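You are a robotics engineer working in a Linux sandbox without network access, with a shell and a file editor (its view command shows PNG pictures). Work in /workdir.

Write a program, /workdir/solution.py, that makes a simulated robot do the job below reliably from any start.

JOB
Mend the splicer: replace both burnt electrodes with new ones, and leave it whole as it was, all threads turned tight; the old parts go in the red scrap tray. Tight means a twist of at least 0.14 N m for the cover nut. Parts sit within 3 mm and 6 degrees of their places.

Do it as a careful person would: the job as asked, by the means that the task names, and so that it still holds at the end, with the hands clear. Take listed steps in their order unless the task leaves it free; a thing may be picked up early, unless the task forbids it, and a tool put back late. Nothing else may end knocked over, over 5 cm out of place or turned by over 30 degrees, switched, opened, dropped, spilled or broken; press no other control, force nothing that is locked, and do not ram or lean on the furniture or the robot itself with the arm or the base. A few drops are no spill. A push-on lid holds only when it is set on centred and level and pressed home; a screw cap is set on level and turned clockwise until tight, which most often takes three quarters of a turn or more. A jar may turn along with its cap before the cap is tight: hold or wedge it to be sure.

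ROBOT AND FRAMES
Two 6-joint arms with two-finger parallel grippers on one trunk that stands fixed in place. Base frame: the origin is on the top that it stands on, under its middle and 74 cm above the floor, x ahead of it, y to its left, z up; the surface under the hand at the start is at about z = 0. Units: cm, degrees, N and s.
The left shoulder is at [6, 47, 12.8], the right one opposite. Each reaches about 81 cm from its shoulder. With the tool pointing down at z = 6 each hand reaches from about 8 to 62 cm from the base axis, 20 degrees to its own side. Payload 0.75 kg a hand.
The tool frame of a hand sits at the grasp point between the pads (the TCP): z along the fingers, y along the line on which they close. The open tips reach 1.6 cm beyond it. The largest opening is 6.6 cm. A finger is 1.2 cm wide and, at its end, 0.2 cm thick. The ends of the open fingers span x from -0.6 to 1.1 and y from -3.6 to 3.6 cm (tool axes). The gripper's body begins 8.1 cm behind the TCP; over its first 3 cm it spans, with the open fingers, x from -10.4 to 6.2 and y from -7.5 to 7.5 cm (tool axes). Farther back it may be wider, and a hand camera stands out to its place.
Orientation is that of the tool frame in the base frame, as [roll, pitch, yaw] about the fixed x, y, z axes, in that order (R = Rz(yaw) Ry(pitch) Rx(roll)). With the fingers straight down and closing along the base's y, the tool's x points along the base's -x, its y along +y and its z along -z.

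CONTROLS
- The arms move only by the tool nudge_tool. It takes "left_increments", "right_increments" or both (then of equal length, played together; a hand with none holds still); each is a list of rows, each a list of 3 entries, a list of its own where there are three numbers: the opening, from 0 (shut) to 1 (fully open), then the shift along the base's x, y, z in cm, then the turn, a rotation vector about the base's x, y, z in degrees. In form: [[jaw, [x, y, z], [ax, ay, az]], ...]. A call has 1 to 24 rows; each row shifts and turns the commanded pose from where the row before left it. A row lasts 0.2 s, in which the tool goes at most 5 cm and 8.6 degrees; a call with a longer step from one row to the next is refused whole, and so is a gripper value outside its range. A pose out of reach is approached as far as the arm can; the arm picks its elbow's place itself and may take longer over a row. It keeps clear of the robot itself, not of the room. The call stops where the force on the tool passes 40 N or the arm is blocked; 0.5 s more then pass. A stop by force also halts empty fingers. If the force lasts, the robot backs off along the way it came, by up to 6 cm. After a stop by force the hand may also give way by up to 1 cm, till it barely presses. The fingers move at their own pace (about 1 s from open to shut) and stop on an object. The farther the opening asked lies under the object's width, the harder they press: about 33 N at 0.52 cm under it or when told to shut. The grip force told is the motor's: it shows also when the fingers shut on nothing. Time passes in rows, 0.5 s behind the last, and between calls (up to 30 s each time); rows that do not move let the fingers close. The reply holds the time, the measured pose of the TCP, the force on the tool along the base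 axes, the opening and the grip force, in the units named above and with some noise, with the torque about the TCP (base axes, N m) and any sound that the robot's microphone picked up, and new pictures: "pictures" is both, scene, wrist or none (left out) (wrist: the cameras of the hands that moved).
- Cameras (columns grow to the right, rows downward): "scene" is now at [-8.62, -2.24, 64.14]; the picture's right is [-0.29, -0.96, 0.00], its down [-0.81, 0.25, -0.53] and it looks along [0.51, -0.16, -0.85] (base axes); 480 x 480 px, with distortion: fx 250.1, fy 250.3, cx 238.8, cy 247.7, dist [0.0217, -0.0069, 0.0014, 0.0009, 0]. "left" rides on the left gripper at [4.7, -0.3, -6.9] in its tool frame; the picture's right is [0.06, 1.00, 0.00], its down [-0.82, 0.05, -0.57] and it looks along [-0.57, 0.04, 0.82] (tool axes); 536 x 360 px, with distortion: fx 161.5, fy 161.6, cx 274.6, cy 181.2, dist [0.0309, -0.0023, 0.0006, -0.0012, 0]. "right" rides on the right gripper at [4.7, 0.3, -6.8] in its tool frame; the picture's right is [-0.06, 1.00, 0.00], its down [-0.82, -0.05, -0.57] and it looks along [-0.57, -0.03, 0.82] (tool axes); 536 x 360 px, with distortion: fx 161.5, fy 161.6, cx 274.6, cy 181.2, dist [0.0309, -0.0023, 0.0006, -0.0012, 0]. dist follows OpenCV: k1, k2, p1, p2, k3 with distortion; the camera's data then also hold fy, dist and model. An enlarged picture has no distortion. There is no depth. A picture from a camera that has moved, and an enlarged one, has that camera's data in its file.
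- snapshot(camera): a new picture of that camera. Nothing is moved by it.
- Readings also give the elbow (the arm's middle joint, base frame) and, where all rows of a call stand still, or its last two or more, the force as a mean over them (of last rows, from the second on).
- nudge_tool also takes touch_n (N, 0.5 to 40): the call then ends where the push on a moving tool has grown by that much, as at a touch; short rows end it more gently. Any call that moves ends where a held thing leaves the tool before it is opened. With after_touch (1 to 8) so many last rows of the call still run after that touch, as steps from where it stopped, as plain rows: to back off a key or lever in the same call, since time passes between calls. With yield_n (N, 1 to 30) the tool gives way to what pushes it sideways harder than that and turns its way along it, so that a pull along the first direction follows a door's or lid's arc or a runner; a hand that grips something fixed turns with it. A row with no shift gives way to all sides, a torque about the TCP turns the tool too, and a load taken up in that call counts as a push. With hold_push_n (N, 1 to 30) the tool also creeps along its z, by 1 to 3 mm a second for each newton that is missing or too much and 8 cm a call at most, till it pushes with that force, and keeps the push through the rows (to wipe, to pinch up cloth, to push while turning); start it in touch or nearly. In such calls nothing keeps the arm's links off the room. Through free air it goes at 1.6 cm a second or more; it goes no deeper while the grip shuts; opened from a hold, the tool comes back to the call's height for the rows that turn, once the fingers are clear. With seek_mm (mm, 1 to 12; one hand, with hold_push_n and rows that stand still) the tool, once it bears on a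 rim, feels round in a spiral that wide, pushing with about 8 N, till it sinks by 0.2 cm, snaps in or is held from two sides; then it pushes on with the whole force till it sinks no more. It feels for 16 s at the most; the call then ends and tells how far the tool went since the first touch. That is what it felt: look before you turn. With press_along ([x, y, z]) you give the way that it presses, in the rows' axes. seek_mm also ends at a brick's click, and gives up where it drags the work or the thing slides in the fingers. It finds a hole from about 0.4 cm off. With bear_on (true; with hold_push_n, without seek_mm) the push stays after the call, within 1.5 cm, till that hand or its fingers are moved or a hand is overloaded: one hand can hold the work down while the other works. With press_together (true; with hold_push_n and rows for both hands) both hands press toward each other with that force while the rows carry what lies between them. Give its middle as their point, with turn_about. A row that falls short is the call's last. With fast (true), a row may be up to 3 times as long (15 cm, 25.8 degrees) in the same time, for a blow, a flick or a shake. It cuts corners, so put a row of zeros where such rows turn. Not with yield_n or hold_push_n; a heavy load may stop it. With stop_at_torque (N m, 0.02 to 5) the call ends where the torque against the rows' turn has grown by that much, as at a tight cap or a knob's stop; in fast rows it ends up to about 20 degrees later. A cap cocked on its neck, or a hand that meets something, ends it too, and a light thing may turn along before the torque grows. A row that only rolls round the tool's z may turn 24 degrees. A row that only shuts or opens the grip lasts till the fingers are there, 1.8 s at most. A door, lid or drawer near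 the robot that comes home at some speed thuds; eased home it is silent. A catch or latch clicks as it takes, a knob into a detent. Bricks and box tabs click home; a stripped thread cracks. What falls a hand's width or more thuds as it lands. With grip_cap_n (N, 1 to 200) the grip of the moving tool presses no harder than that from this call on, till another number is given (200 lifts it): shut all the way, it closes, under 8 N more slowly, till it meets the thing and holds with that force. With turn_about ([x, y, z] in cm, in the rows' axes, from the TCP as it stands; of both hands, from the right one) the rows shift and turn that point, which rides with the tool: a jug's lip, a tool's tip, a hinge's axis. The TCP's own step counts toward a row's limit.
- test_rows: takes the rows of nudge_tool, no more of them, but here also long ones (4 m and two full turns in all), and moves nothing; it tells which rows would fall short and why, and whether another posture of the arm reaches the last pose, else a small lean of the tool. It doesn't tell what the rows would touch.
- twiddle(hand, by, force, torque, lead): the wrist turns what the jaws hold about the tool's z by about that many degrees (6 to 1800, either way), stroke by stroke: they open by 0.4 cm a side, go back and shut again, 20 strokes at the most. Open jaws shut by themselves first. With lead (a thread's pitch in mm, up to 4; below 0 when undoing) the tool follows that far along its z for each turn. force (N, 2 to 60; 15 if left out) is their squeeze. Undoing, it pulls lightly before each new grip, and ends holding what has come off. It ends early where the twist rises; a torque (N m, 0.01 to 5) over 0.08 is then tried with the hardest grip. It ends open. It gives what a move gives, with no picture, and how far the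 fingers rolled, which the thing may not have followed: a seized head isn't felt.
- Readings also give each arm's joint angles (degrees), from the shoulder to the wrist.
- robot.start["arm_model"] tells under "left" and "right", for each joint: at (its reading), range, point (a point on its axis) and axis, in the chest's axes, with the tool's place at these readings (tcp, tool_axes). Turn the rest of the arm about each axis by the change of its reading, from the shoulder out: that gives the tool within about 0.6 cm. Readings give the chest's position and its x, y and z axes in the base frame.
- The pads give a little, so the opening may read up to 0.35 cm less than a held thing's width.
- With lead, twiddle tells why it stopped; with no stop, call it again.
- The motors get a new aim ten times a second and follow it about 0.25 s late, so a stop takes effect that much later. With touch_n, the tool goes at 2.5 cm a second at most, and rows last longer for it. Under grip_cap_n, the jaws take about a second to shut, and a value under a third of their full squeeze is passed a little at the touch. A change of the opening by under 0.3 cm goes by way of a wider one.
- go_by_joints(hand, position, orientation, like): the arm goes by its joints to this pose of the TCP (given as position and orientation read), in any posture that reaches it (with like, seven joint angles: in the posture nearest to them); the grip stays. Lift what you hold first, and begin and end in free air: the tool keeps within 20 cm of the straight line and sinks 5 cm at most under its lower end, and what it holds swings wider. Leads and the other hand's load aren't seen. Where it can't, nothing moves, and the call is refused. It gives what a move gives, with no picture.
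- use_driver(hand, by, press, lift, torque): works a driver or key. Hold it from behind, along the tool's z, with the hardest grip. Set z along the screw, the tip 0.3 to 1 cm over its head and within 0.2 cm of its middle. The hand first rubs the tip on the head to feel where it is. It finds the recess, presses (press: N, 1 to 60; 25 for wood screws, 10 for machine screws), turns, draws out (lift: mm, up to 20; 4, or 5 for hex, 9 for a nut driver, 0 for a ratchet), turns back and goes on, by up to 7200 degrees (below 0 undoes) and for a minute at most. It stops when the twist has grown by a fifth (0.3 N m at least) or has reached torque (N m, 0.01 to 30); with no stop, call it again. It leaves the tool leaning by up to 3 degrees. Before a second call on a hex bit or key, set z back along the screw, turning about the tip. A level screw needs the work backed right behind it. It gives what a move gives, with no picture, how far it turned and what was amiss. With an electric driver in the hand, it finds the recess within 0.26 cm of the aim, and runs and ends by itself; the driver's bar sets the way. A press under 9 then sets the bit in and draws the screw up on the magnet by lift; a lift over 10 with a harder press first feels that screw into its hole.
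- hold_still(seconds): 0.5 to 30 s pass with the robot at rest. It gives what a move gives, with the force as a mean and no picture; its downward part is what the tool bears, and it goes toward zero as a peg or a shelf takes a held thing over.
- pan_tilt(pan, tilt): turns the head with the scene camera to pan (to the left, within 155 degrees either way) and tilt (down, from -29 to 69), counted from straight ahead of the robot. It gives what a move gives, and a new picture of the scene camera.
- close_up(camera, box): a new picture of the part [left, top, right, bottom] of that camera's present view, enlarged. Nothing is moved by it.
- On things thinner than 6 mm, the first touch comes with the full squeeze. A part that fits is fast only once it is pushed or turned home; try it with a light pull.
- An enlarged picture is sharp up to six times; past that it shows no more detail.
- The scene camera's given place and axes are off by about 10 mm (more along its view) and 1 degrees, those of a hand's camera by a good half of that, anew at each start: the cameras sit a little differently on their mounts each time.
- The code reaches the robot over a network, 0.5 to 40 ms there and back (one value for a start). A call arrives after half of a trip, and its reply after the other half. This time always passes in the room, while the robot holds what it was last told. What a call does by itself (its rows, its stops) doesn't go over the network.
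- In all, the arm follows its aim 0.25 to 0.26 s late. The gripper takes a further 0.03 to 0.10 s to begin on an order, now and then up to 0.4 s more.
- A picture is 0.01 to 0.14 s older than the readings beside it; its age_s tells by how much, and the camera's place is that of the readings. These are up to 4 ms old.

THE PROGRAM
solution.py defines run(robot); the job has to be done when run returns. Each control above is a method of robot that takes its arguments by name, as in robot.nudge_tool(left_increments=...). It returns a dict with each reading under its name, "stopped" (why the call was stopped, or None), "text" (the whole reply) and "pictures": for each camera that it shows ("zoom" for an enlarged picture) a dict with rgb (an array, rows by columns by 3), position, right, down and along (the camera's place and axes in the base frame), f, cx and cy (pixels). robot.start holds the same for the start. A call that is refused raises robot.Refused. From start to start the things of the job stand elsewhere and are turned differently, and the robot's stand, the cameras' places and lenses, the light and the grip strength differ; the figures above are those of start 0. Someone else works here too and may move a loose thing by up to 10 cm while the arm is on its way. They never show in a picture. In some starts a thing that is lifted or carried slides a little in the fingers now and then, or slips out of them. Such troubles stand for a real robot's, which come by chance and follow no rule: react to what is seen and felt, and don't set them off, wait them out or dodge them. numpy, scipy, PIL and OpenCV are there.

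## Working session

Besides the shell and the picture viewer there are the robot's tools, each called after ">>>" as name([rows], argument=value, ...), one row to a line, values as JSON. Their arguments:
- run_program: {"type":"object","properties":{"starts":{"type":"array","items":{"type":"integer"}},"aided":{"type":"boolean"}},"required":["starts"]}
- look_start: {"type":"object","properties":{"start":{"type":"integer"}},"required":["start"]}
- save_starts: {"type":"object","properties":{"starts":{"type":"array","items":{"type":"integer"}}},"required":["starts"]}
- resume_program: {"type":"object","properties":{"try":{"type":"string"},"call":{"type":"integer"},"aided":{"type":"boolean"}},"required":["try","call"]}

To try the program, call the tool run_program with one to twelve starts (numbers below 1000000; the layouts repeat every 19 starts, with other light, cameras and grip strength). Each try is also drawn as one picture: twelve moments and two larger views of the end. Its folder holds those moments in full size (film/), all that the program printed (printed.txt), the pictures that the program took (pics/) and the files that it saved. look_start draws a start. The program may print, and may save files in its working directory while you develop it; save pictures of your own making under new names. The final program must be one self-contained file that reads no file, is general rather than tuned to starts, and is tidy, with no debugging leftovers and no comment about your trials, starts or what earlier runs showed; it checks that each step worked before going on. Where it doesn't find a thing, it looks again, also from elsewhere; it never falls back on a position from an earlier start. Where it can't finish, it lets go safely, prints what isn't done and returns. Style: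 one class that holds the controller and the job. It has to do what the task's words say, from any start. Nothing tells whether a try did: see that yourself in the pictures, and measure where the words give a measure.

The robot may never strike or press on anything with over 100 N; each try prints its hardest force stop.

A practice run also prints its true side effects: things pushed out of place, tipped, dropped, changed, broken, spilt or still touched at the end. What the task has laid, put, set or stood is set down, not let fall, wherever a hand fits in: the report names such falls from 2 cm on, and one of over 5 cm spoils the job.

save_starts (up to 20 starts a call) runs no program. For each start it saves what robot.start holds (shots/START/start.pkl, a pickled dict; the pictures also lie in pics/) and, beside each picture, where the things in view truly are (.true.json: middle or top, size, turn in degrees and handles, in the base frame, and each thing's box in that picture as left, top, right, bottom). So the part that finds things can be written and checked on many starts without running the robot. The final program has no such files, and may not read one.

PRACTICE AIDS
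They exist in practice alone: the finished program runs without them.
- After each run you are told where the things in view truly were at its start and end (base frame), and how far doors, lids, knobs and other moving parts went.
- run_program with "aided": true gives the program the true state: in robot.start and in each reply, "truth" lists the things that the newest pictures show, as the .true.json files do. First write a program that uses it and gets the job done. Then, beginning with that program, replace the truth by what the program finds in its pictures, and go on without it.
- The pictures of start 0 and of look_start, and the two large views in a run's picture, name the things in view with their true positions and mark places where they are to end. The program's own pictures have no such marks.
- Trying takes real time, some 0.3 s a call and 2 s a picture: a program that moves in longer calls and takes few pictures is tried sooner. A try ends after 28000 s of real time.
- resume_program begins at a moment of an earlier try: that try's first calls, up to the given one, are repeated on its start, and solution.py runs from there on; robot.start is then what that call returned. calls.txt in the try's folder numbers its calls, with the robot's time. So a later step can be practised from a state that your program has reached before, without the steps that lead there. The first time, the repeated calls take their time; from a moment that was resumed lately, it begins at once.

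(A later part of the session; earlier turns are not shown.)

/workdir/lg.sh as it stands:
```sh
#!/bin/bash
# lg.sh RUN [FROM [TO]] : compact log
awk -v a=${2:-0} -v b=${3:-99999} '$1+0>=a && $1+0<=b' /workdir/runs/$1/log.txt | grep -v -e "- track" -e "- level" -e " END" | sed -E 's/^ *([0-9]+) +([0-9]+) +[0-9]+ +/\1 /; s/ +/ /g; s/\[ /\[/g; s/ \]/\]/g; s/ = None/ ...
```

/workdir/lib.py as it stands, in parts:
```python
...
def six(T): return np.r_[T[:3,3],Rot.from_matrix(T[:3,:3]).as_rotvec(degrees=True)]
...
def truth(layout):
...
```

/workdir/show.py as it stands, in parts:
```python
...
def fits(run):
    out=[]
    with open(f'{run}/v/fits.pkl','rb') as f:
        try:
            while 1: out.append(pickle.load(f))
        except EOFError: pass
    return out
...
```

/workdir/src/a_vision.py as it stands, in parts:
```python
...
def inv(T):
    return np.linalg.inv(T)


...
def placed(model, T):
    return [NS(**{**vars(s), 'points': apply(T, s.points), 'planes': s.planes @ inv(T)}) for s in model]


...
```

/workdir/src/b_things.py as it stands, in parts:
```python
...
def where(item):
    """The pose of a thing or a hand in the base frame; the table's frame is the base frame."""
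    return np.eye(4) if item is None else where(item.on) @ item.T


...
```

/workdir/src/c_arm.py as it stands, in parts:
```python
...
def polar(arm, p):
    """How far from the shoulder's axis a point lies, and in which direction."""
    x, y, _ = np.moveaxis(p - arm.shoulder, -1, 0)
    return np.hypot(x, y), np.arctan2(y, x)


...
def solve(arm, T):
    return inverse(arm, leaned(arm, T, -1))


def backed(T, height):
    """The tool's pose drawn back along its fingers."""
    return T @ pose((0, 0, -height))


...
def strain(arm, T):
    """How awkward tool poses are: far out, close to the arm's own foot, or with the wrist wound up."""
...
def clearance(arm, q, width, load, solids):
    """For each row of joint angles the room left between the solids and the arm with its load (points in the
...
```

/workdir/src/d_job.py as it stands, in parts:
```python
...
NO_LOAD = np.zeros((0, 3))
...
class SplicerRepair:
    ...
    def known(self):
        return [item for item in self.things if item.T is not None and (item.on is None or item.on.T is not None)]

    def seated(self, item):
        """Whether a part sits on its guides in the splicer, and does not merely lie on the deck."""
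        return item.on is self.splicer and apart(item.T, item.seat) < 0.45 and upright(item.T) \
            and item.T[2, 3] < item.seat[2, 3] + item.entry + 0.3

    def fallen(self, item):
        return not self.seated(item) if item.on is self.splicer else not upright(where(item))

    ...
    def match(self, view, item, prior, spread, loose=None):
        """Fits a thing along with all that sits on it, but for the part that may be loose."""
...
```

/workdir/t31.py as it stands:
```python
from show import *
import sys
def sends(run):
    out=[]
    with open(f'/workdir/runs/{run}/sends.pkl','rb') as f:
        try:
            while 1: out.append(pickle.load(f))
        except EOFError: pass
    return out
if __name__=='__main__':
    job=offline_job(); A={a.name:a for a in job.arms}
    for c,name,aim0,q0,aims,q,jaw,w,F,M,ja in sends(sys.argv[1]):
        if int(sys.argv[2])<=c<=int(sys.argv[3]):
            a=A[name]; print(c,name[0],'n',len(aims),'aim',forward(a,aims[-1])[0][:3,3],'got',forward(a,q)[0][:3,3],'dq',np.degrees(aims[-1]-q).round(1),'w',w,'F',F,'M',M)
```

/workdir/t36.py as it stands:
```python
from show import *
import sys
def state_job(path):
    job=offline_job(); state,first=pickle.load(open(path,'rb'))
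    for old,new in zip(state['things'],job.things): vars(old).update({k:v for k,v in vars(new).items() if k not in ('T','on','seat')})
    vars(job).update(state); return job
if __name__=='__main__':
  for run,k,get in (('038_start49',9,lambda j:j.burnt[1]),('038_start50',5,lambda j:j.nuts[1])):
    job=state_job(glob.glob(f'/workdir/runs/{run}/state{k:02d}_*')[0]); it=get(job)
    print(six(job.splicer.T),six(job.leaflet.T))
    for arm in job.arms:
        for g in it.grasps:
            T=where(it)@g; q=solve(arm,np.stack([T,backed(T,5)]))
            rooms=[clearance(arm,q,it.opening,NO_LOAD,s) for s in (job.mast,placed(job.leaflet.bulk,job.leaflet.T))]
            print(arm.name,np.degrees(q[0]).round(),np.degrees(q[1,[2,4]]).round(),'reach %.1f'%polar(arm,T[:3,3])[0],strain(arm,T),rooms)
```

View /workdir/runs/041_start51/film.png

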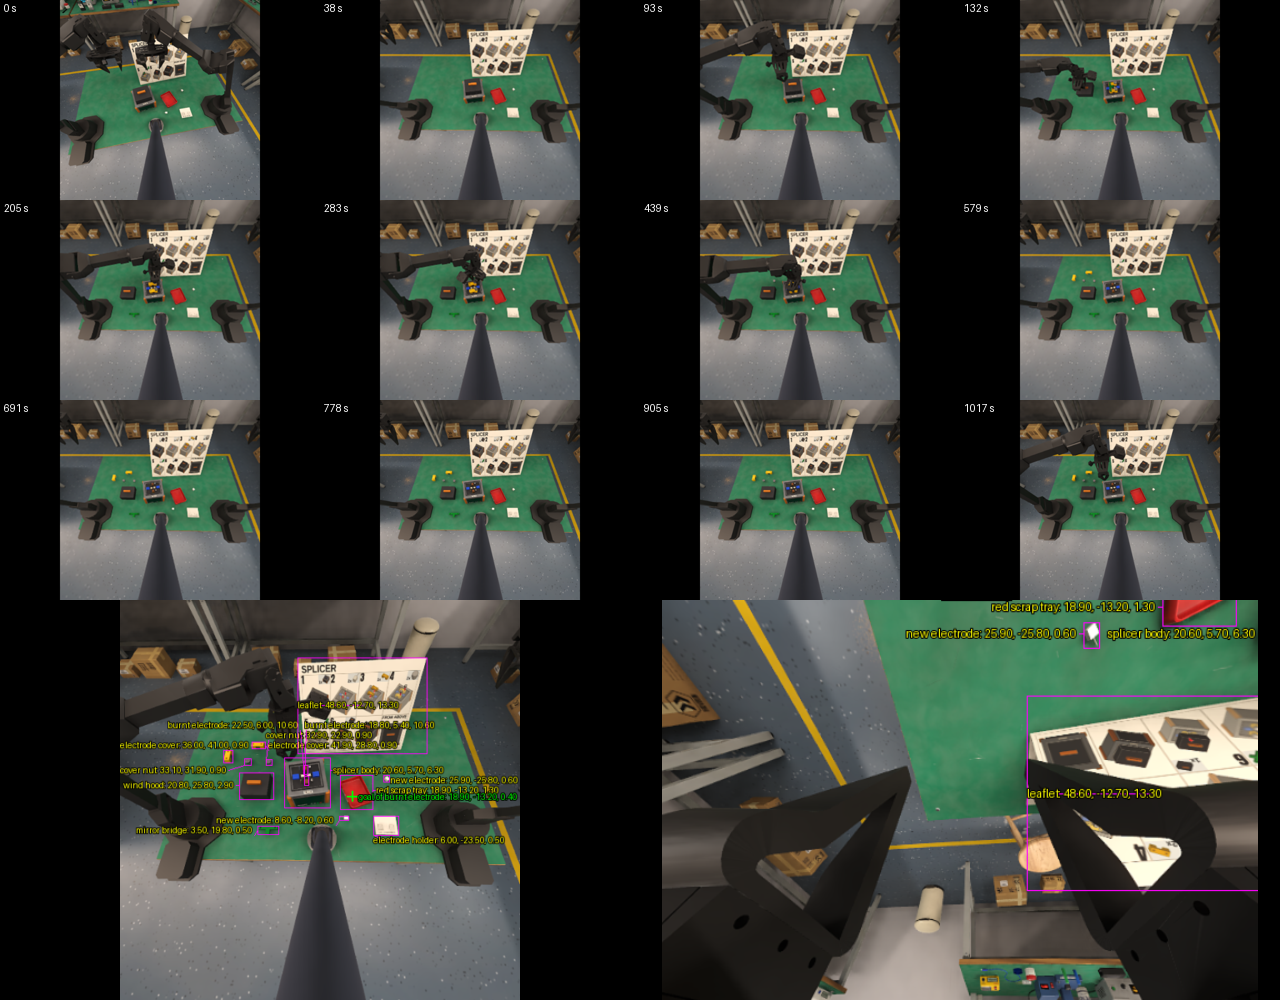

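```bash
cd /workdir && cat > t40.py <<'E'
from t36 import *
job=state_job(glob.glob('/workdir/runs/041_start51/state08_*')[0]); 
for t in job.known(): print(t.name,six(where(t)))
for it in job.burnt:
  print(job.seated(it),job.fallen(it),six(it.T))
  for arm in job.arms:
    for g in it.grasps:
        T=where(it)@g.T; q=solve(arm,np.stack([T,backed(T,5)]))
        rooms=[clearance(arm,q,g.opening,NO_LOAD,s) for s in (job.mast,placed(job.leaflet.bulk,job.leaflet.T))]
        print(arm.name,np.degrees(q[0]).round(),np.degrees(q[1,[2,4]]).round(),'reach %.1f'%polar(arm,T[:3,3])[0],strain(arm,T),rooms)
E
python3 t40.py; python3 show.py 041_start53 100 100r 101 101r
```

```text
leaflet [ 50.5 -13.5   0.    0.    0.  -87. ]
splicer [ 20.92   5.77   9.67  -0.     0.   -80.95]
scrap tray [ 19.03 -13.99  -0.39  -0.07  -0.47  19.34]
electrode holder [  5.56 -24.21   0.12  -1.69  -0.81 -91.14]
first new electrode [  8.29  -9.55   0.03  -0.02   0.06 175.97]
second new electrode [ 25.21 -27.43   0.06   0.01   0.21 125.45]
wind hood [ 21.    25.72  -0.28  -0.45  -0.46 -90.41]
mirror bridge [   2.98   19.9    -0.38   -0.6    -0.27 -179.92]
first cover nut [ 33.05  22.99  -0.11  -0.05  -0.07 -89.9 ]
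second cover nut [33.19 31.97 -0.01  0.02  0.1   0.22]
first electrode cover [ 42.01  28.85  -0.05   0.26  -0.44 -90.15]
second electrode cover [36.12 41.01 -0.01 -0.12 -0.33  0.36]
first burnt electrode [ 23.59   6.19   9.67  -0.     0.   -80.95]
second burnt electrode [18.26  5.34  9.67  0.    0.   99.05]
True False [0.  2.7 0.  0.  0.  0. ]
left [-67.  20.  83.   1.  78.  13.] [76. 87.] reach 44.7 0.9185297307584033 [array([14.52, 15.82]), array([13.17, 15.02])]
left [ -67.   19.   85.    1.   77. -167.] [77. 86.] reach 44.1 1.9351738226658017 [array([14.52, 15.82]), array([13.23, 15.02])]
right [ 73.  49.  34.  -3.  99. 153.] [ 11. 115.] reach 55.7 inf [array([14.52, 15.56]), array([13.17, 14.85])]
right [ 73.  52.  28.  -3. 102. -27.] [ 11. 115.] reach 56.3 inf [array([14.52, 15.37]), array([13.23, 15.  ])]
True False [  0.   -2.7   0.    0.    0.  180. ]
left [ -74.   17.   88.    1.   76. -174.] [80. 85.] reach 43.1 inf [array([10.82, 12.82]), array([16.72, 18.6 ])]
left [-74.  18.  86.   1.  77.   6.] [79. 86.] reach 43.7 0.6610395632646241 [array([10.82, 12.82]), array([16.72, 18.54])]
right [ 78.  42.  46.  -3.  93. -21.] [ 31. 105.] reach 54.0 8.237968773504631 [array([10.82, 12.82]), array([16.72, 18.6 ])]
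right [ 78.  40.  49.  -3.  92. 159.] [ 36. 103.] reach 53.5 8.407886815183984 [array([10.82, 12.82]), array([16.72, 18.54])]
100 splicer (1.0, 0.4, 0.8, 4.0) was 0.93 now 0.92 [ 21.57  -2.28   9.91   0.47  -0.37 146.25] 779
100 second new electrode (0.3, 0.3, 8.0, 6.0) was 1.00 now 1.00 [ 22.5    0.25  14.29  15.38  38.29 -30.44] 43
101 second new electrode (0.3, 0.3, 8.0, 6.0) was 0.99 now 0.99 [ 30.23  45.02   4.07  38.58  38.75 -84.42] 68
/workdir/pics/m17.png
```

View /workdir/pics/m17.png

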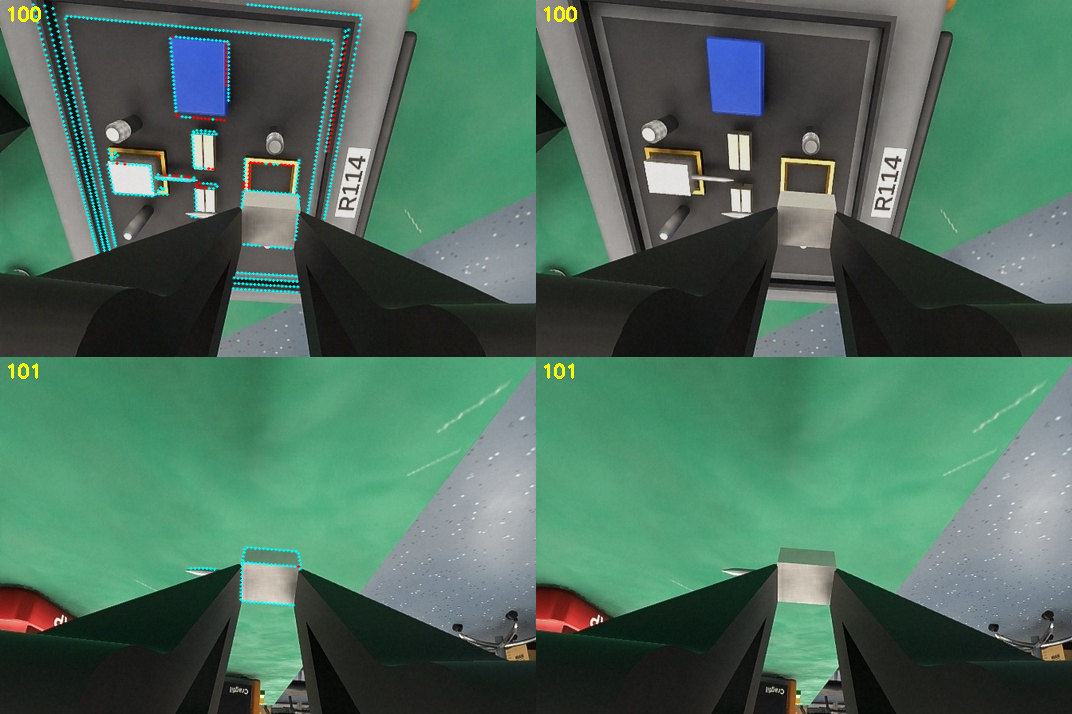

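```bash
cd /workdir && cat > t41.py <<'E'
from lib import *
for L in range(19):
    T=truth(L); out=[]
    def f(n):
        r=[]
        for t in T.get(n,[]):
            c=t['centre']
            if any(np.hypot(c[0]-x[0],c[1]-x[1])<1 for x in r): continue
            r.append((c[0],c[1],t.get('yaw',t.get('turn',t.get('turned',0)))))
        return ' '.join('(%4.0f %4.0f %4.0f|%2.0f %2.0f)'%(x,y,a,np.hypot(x-6,y-47),np.hypot(x-6,y+47)) for x,y,a in r)
    print('%2d'%L,'S',f('splicer body'),'T',f('red scrap tray'),'E',f('new electrode'),'L',f('leaflet')[:15],'H',f('electrode holder')[:10])
print(T['splicer body'][0])
E
python3 t41.py
```

```text
 0 S (  19    2  -89|47 51) T (  20  -27  -90|75 24) E (  12  -16 -150|63 32) (  25   -9  -50|59 42) L (  40  -13  -91 H (   6  -24
 1 S (  19   -8  -99|56 41) T (  18  -27  -76|75 24) E (   8  -20  -98|67 28) (   2  -11  139|58 36) L (  44   -5  -94 H (   6  -28
 2 S (  16   -3  -88|51 45) T (  20  -27  -90|75 24) E (   8  -22   24|69 25) (   7  -35   37|82 12) L (  45   -6  -84 H (   6  -23
 3 S (  15   -5   83|53 43) T (   6   22   90|25 69) E (  27   27   71|29 77) (   7    8  104|39 55) L  H (  11    9
 4 S (  16    5  -75|43 53) T (  16  -18   62|66 30) E (  -2  -34  149|82 15) (  -7  -26   25|74 25) L (  40    0  -94 H (   1  -24
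 5 S (  17    3  -34|45 51) T (  20  -19    3|67 31) E (   9  -35  145|82 12) (  -2  -36  145|83 14) L (  41  -14  -90 H (   6  -24
 6 S (  17   -5 -101|53 43) T (  20  -27  -90|75 24) E (  -2  -30 -141|77 19) (  12  -21  -16|69 26) L  H (   6  -24
 7 S (  19   -9 -107|57 40) T (  20  -32  -90|80 20) E (  -0  -36   75|83 13) (   1  -24  175|71 24) L (  47  -12  -94 H (   6  -28
 8 S (  16    5  -81|44 53) T (  20  -27  -90|75 24) E (   8  -11  175|58 36) (   8  -32   51|79 15) L (  42  -16  -86 H (   6  -24
 9 S (  18   -4  -58|53 44) T (  19  -22  167|70 28) E (   4  -31  -97|78 16) (  -2  -23  115|70 26) L (  47  -11  -83 H (   6  -24
10 S (  23    8   90|42 58) T (  10   27   90|20 74) E (  32   25  -78|34 77) (   6    8  162|39 55) L  H (  24   24
11 S (  14   -6  -97|53 42) T (  14  -22  -90|70 26) E (   6  -26  141|73 21) (  -4  -10  -63|58 38) L  H 
12 S (  41  -13  101|70 49) T (  36   22   90|39 75) E (  40   11   -1|50 67) (  48   10   50|56 71) L (  17  -14   86 H (  49   18
13 S (  21    6  -81|44 55) T (  19  -13 -160|62 36) E (   9   -8   -4|55 39) (  26  -26  -52|75 29) L (  49  -13  -87 H (   6  -24
14 S (  18   -4 -106|52 45) T (  20  -27  -90|75 24) E (  11  -31 -115|78 17) (   3  -14   47|61 33) L (  44   -4 -108 H (   6  -24
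15 S (  21   -2  144|52 47) T (  10   27   90|20 74) E (  30   34 -155|28 84) (  32   25   -6|34 76) L  H (  24   24
16 S (  19  -13   60|62 36) T  E (   2    9   27|38 56) (  14    3   81|45 51) L  H (  19   18
17 S (  17   -3  106|51 46) T (   7   16 -115|31 63) E (  17   30   63|20 78) (  12   27  163|21 75) L  H (  19   18
18 S (  16   -7  -65|55 41) T (  20  -27  -90|75 24) E (   3  -33    0|80 14) (   7    7   63|40 54) L (  49   -9  -82 H (   6  -24
{'name': 'splicer body', 'centre': [15.8, -7.4, 6.3], 'size': [14.8, 15.0, 12.6], 'yaw': -65.0, 'tilt': 0, 'foot_top_z': [0.0, 12.6]}
```

```bash
cd /workdir && ./lg.sh 041_start52 574 612 | cut -c1-170; python3 t31.py 041_start52 590 610
```

```text
576 - plan first cover nut splicer = 
576 > pick first cover nut
578 - travel right [45.55 -49.27 5.24 0.09 0.09 89.79] 
579 match v94 first cover nut q 0.89 d 2.0 [45.17 -49.04 0.07 0.13 -0.25 179.43] shift [-0.37 -0.08 0.54]
581 match v95 first cover nut q 0.87 d 0.5 [45.14 -49.07 0.2 0.02 -0.25 179.42] shift [-0.03 -0.03 0.13]
582 - settle right [45.14 -49.37 2.22 0. -0. 89.42] calls 1 err [0.01 -0.02 -0.02]
586 - lower right [45.14 -49.37 0.92 0. -0. 89.42] 0.50 = -0.11 calls 4 err [-0.06 -0.07 0.11]
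586 - settle right [45.14 -49.37 0.92 0. -0. 89.42] calls 0 err [-0.06 -0.07 0.11]
588 - shut right first cover nut g2.1 w 2.04 tw -0.03 q5 -87.3 lag -0.00 z 2.42
589 < pick = True 
589 > put first cover nut
589 > seat first cover nut 
592 - travel right [20.19 -6.37 16.67 -0.36 -0.03 164.49] 
593 - roll right -150 = True w 2.04 tw -0.03 q5 -149.9 lag -0.14 z 18.33
594 match v96 splicer q 0.93 d 0.4 [17.76 -3.68 9.72 -0.43 0.25 -105.77] shift [-0.09 0.23 -0.13]
594 match v96 first cover nut q 0.86 d 0.3 [20.05 -6.31 16.19 0.19 -0.65 -46.94] shift [-0.05 0.07 0.08]
594 - check_hold right v96 first cover nut = True held [0.02 0.22 0.54 0.14 0.32 -89.75]
596 match v97 first cover nut q 0.84 d 0.1 [19.98 -6.14 12.57 0.02 -0.18 -47.19] shift [0.02 0.02 0.06]
596 - check_hold right v97 first cover nut = True held [0.02 0.18 0.46 0.02 0.32 -92.]
596 match v97 splicer q 0.88 d 0.2 [17.81 -3.71 9.73 -0.24 0.18 -105.43] shift [-0.01 -0.04 0.02]
598 - settle right [20.08 -6.05 12.73 -0.15 0.45 -138.6] [0.12 -0.01 2.06] 0.06 0.20 calls 2 err [-0. -0.01 0.06]
601 - lower right [20.08 -6.05 11.68 -0.15 0.45 -138.6] 0.32 = 0.91 calls 3 err [-0.1 -0.05 -0.91]
609 SETBACK in seat first cover nut : the first cover nut does not go into its seat
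609 > recover first cover nut
610 > survey [6]
592 r n 52 aim [19.84 -6.33 19.53] got [19.96 -6.35 18.3 ] dq [ 0.2 -1.5 -0.2 -0.1 -0.1 -0.2] w 2.04 F [4.1, 12.9, 2.3] M [-0.24, 0.01, -0.02]
593 r n 3 aim [19.88 -6.36 19.54] got [19.96 -6.37 18.33] dq [ 0.2 -1.5 -0.2 -0.2 -0.2 -0.1] w 2.04 F [1.4, 2.9, -3.9] M [0.19, -0.03, -0.03]
595 r n 4 aim [19.93 -6.11 14.83] got [19.89 -6.23 14.65] dq [-0.2 -0.1 -0.2  0.3 -0.2 -0.1] w 2.04 F [0.7, 1.6, 3.6] M [-0.29, -0.01, 0.02]
597 r n 2 aim [19.91 -6.15 14.46] got [19.79 -6.22 14.27] dq [-0.2 -0.3  0.1  0.2 -0.5  0.5] w 2.04 F [0.1, 1.8, 3.7] M [-0.28, -0.05, 0.0]
598 r n 2 aim [19.96 -6.22 15.59] got [19.86 -6.23 14.27] dq [-0.1 -1.8  0.1 -0.1 -0.5  0.3] w 2.04 F [2.2, 7.8, -0.8] M [-0.07, -0.05, 0.04]
599 r n 2 aim [19.89 -6.12 14.16] got [19.95 -6.21 14.19] dq [ 0.1 -0.1  0.2 -0.  -0.4  0.2] w 2.04 F [1.9, 7.2, 10.6] M [-0.38, 0.11, 0.03]
600 r n 3 aim [19.8  -6.1  13.91] got [19.96 -6.21 14.19] dq [ 0.3  0.1  0.5 -0.1 -0.8  0.1] w 2.04 F [1.8, 0.6, 15.1] M [-0.45, 0.11, -0.02]
601 r n 1 aim [20.02 -6.02 15.13] got [19.95 -6.21 14.19] dq [-0.1 -0.8 -0.7  0.1  0.2 -0.1] w 2.04 F [2.4, 6.9, 6.5] M [-0.46, 0.1, -0.04]
602 r n 5 aim [19.76 -6.27 15.19] got [19.93 -6.22 14.19] dq [ 0.2 -1.2 -0.2  0.1  0.4 -0.1] w 2.04 F [5.2, 13.5, 3.6] M [-0.45, 0.13, -0.08]
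603 r n 4 aim [19.84 -5.77 14.56] got [19.95 -6.2  14.19] dq [ 0.2  0.1 -0.9  0.3  0.1 -0.2] w 2.04 F [-3.2, -13.8, 3.6] M [0.3, -0.05, 0.0]
604 r n 4 aim [20.03 -6.18 14.07] got [19.95 -6.21 14.19] dq [-0.2  0.1  0.1  0.2 -0.3 -0.4] w 2.04 F [1.6, 3.8, 14.2] M [-0.45, 0.09, -0.06]
605 r n 5 aim [19.6  -6.16 14.07] got [19.95 -6.21 14.19] dq [ 0.3  0.2 -0.   0.3  0.2 -0.1] w 2.04 F [3.0, 6.4, 13.1] M [-0.35, 0.12, -0.02]
606 r n 5 aim [19.72 -6.5  15.18] got [19.92 -6.22 14.19] dq [ 0.  -1.4  0.   0.3  0.7 -0.1] w 2.04 F [6.2, 18.3, 2.6] M [-0.41, -0.11, -0.01]
607 r n 5 aim [19.96 -5.69 14.56] got [19.95 -6.2  14.19] dq [ 0.1  0.3 -1.2  0.3  0.2 -0. ] w 2.04 F [-4.2, -12.7, 2.7] M [0.33, -0.05, 0.0]
608 r n 5 aim [20.15 -6.21 14.07] got [19.95 -6.21 14.19] dq [-0.4  0.   0.2  0.3 -0.4 -0.4] w 2.04 F [0.5, 5.5, 13.3] M [-0.44, 0.05, 0.0]
609 r n 6 aim [19.51 -6.03 14.07] got [19.95 -6.21 14.18] dq [ 0.5  0.2 -0.2  0.3  0.1  0.1] w 2.04 F [3.2, 5.0, 14.0] M [-0.42, 0.2, -0.03]
610 r n 8 aim [19.89 -6.24 20.93] got [19.94 -6.27 19.02] dq [ 0.  -1.6 -1.3  0.2  0.7 -0.4] w 2.04 F [0.2, 0.7, -6.9] M [0.26, -0.19, 0.01]
```

```bash
cd /workdir && grep -h "check_hold" runs/038_*/log.txt runs/041_*/log.txt | sed -E 's/^ *([0-9]+) +[0-9]+ +[0-9]+ +- check_hold /\1 /; s/ +/ /g' | grep -v nut | awk '{print}' | sed -E 's/(left|right) v[0-9]+ //; s/(first|second) //; s/= (None|True) held//' | python3 -c "
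import sys,re,numpy as np,collections
d=collections.defaultdict(list)
for l in sys.stdin:
    m=re.match(r'(\d+) ([a-z ]+).*\[(.*)\]',l)
    if m: d[m.group(2).strip()].append([float(x) for x in m.group(3).split()])
for k,v in d.items():
    v=np.array(v); med=np.median(v[:,:3],0); print(k,len(v),med)
    for r in v:
        if np.abs(r[:3]-med).max()>.2: print('    ',r)
"; python3 show.py 041_start52 94 95 96 97
```

```text
wind hood 5 [0.13 0.   4.58]
     [-0.08  0.    4.65 -0.22  0.72 -0.21]
mirror bridge 5 [-0.94 -0.01  0.06]
     [-9.60e-01  2.00e-02  3.00e-01  6.20e-01 -1.50e-01  8.99e+01]
     [-9.400e-01 -6.000e-02  2.800e-01  5.300e-01 -1.850e+00 -9.018e+01]
electrode cover 10 [0.    0.    0.335]
burnt electrode 5 [-0.05 -0.01  0.93]
     [-0.05 -0.04  1.31 -0.95 18.99  1.01]
new electrode 15 [ 0.08 -0.01  0.94]
     [ 0.15 -0.03  0.55  0.84  0.64 -0.92]
     [   0.3    -0.      0.77  -61.32   -4.26 -167.62]
     [   0.32   -0.      0.78  -61.24   -4.35 -167.68]
     [-2.700e-01 -3.000e-02  8.800e-01 -1.490e+00 -4.034e+01  2.300e-01]
     [-2.800e-01 -2.000e-02  6.800e-01  6.700e-01 -8.875e+01 -9.400e-01]
94 first cover nut (1.0, 0.4, 0.8, 4.0) was 0.89 now 0.93 [ 45.17 -49.04   0.07   0.13  -0.25 179.35] 85
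95 first cover nut (0.2, 0.2, 0.7, 1.5) was 0.87 now 0.87 [ 45.14 -49.07   0.2    0.02  -0.25 179.43] 101
96 splicer (1.0, 0.4, 0.8, 4.0) was 0.93 now 0.92 [  17.76   -3.68    9.72   -0.42    0.26 -105.77] 934
96 first cover nut (0.3, 0.3, 8.0, 6.0) was 0.89 now 0.88 [ 20.16  -6.22  16.33   1.64  -2.21 -45.64] 115
97 first cover nut (0.3, 0.3, 0.7, 6.0) was 0.89 now 0.85 [ 20.01  -6.13  12.62   0.1   -0.27 -44.45] 107
97 splicer (0.2, 0.2, 0.7, 1.5) was 0.88 now 0.87 [  17.81   -3.71    9.73   -0.24    0.22 -105.42] 968
/workdir/pics/m18.png
```

View /workdir/pics/m18.png

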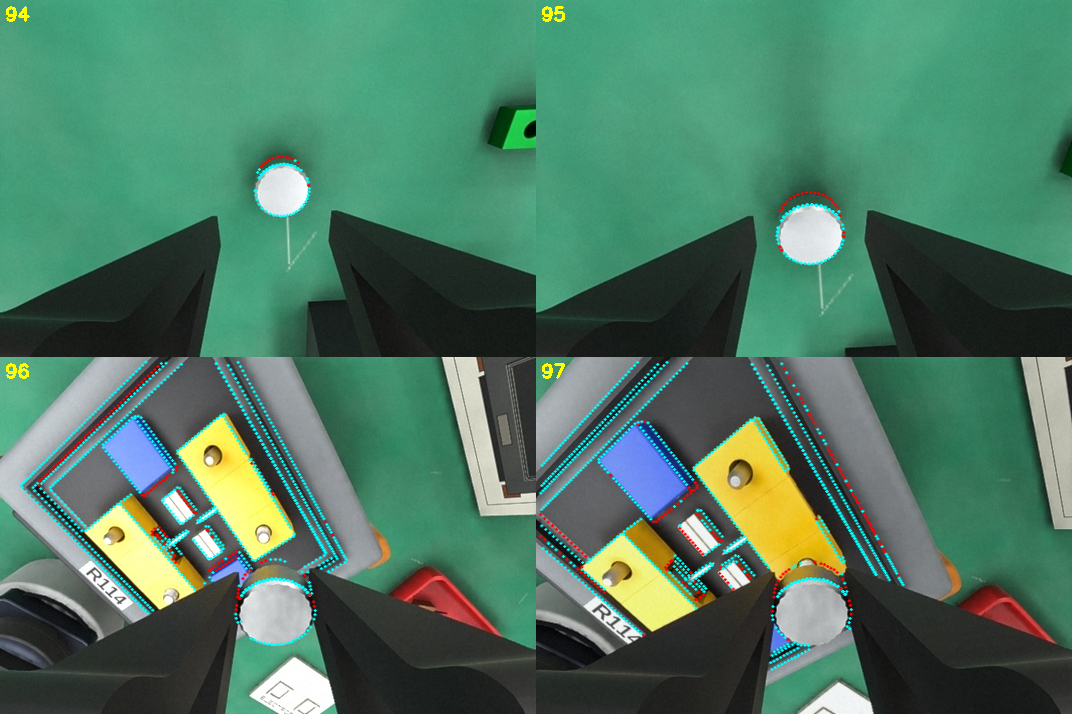

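```bash
cd /workdir && cat t33.py; grep -h "check_hold" runs/038_start4[03]/log.txt | head -5
```

```text
from show import *
import sys
for run in sorted(glob.glob('/workdir/runs/%s_*'%sys.argv[1])):
    out=[]
    for n,name,prior,spread,loose,T,q in fits(run):
        if tuple(spread) in ((0.2,0.2,2.0,2.0),(0.6,0.6,10.0,8.0)):
            d=six(inv(prior)@T)
            out.append('%s q%.2f z%+.2f xy%.2f r%.0f'%(''.join(w[0] for w in name.split()),q,d[2],np.hypot(*d[:2]),np.linalg.norm(d[3:])))
    print(run[-2:],' | '.join(out))
```

```bash
cd /workdir && cat > t42.py <<'E'
from show import *
for run in sorted(glob.glob('/workdir/runs/038_*')):
    out=[]
    for n,name,prior,spread,loose,T,q in fits(run):
        if tuple(spread) in ((0.2,0.2,2.0,2.0),(0.6,0.6,10.0,8.0)):
            d=six(inv(prior)@T)
            if np.linalg.norm(d[:3])>.22 and q>.7: out.append('%s q%.2f %s'%(''.join(w[0] for w in name.split()),q,d.round(1)))
    if out: print(run[-2:],' | '.join(out))
E
python3 t42.py
```

```text
39 fec q0.97 [ 0.   0.  -0.3  1.2  0.2  0. ] | wh q0.80 [ 0.1 -0.  -0.2 -1.1  0.1 -0. ]
41 wh q0.79 [ 0.1 -0.3  0.1  1.3  0.4  0.5]
43 sec q0.94 [ 0.  -0.  -0.5 -0.5 -0.2  0.1]
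44 fec q0.95 [-0.1 -0.2  0.1 -0.7  0.   0. ]
```

```bash
cd /workdir && for s in 51 52 53; do grep "=====" runs/041_start$s/log.txt | awk '{printf "%s:%s ", $5, $3}'; tail -1 runs/041_start$s/log.txt | cut -c1-16; done; grep "=====" runs/038_start39/log.txt | awk '{printf "%s:%s ", $5, $3}'; grep -n "18.99" runs/041*/log.txt | cut -c1-200
```

```text
0:1 1:183 2:241 3:248 4:286 5:444 6:595 7:633 8:674  744 1017 1571  
0:1 1:101 2:156 3:168 4:216 5:372 6:527 7:572 8:619 9:669 10:711 11:758 12:810 13:872 14:927 15:1312 16:1557 17:1613  919 1399 1689  
0:1 1:111 2:174 3:182 4:223 5:382 6:543 7:588 8:632 9:690 10:731 11:970  811 1212 1827  
0:2 1:160 2:220 3:230 4:282 5:486 6:652 7:701 8:760 9:805 10:850 11:938 12:976 13:1038 14:1094 15:1352 16:1606 17:1663 runs/041_start53/log.txt:399: 397  579  677     - check_hold left v67 first burnt electrode = True held [-0.05 -0.04  1.31 -0.95 18.99  1.01]
```

```bash
cd /workdir && ./lg.sh 041_start53 385 412; python3 show.py 041_start53 67 67r
```

```text
387 - lower left [19.92 -4.38 10.75 0. -0. 146.7] 0.50 = -0.11 calls 4 err [-0.1 -0.06 0.11]
388 - settle left [19.92 -4.38 10.75 0. -0. 146.7] calls 1 err [0.04 -0.04 -0.03]
390 - shut left first burnt el g1.6 w 1.52 tw -0.04 q5 137.6 lag 0.02 z 12.43
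392 < pick = True 
392 > put first burnt el
392 > set_down first burnt el 
394 - travel left [10.1 24.52 6.06 0. -0.67 -89.77] 
395 match v66 scrap tray q 0.99 d 1.5 [10.99 27.42 -0.16 0.61 0.05 -88.85] shift [0.83 -0.1 0.13]
395 match v66 first burnt el q 0.77 d 0.3 [10.18 24.38 5.26 -0.42 -0.55 -89.71] shift [0. -0.07 -0.09]
395 - check_hold left v66 first burnt el = False held [-0.01 -0.03 1. -0.76 19.41 -1.06]
395 < set_down = False 
395 < put = False 
395 - plan first burnt el scrap tray = 
395 > put first burnt el
395 > set_down first burnt el 
396 - travel left [11.06 22.72 5.93 15.08 16.03 -88.88] 
397 match v67 scrap tray q 1.00 d 0.2 [11.09 27.19 -0.01 0.68 0.17 -89.1] shift [0.11 -0.23 0.14]
397 match v67 first burnt el q 0.86 d 0.0 [11.16 22.62 4.97 0.78 -0.27 -89.11] shift [0. 0. -0.02]
397 - check_hold left v67 first burnt el = True held [-0.05 -0.04 1.31 -0.95 18.99 1.01]
405 - lower left [11.1 24.24 0.5 13.96 15.69 -87.2] = 1.01 calls 6 err [0.01 0.11 -1.]
405 < set_down = True 
409 match v68 scrap tray q 1.00 d 0.3 [11.07 27.21 -0.05 0.38 0.36 -89.11] shift [-0.02 0.02 -0.04]
409 match v68 first burnt el q 0.98 d 1.1 [11.11 24.59 0.5 0.38 0.39 -87.91] shift [0. 0.5 0.37]
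409 < put = True 
409 ===== 9 scrap the second burnt el
409 > move second burnt el scrap tray
410 - plan second burnt el scrap tray = 
410 > pick second burnt el
67 scrap tray (1.0, 0.4, 0.8, 4.0) was 1.00 now 1.00 [ 11.09  27.19  -0.01   0.67   0.14 -89.11] 138
67 first burnt electrode (0.3, 0.3, 2.0, 6.0) was 0.90 now 0.91 [ 11.16  22.59   4.67   0.85   0.27 -90.92] 22
/workdir/pics/m19.png
```

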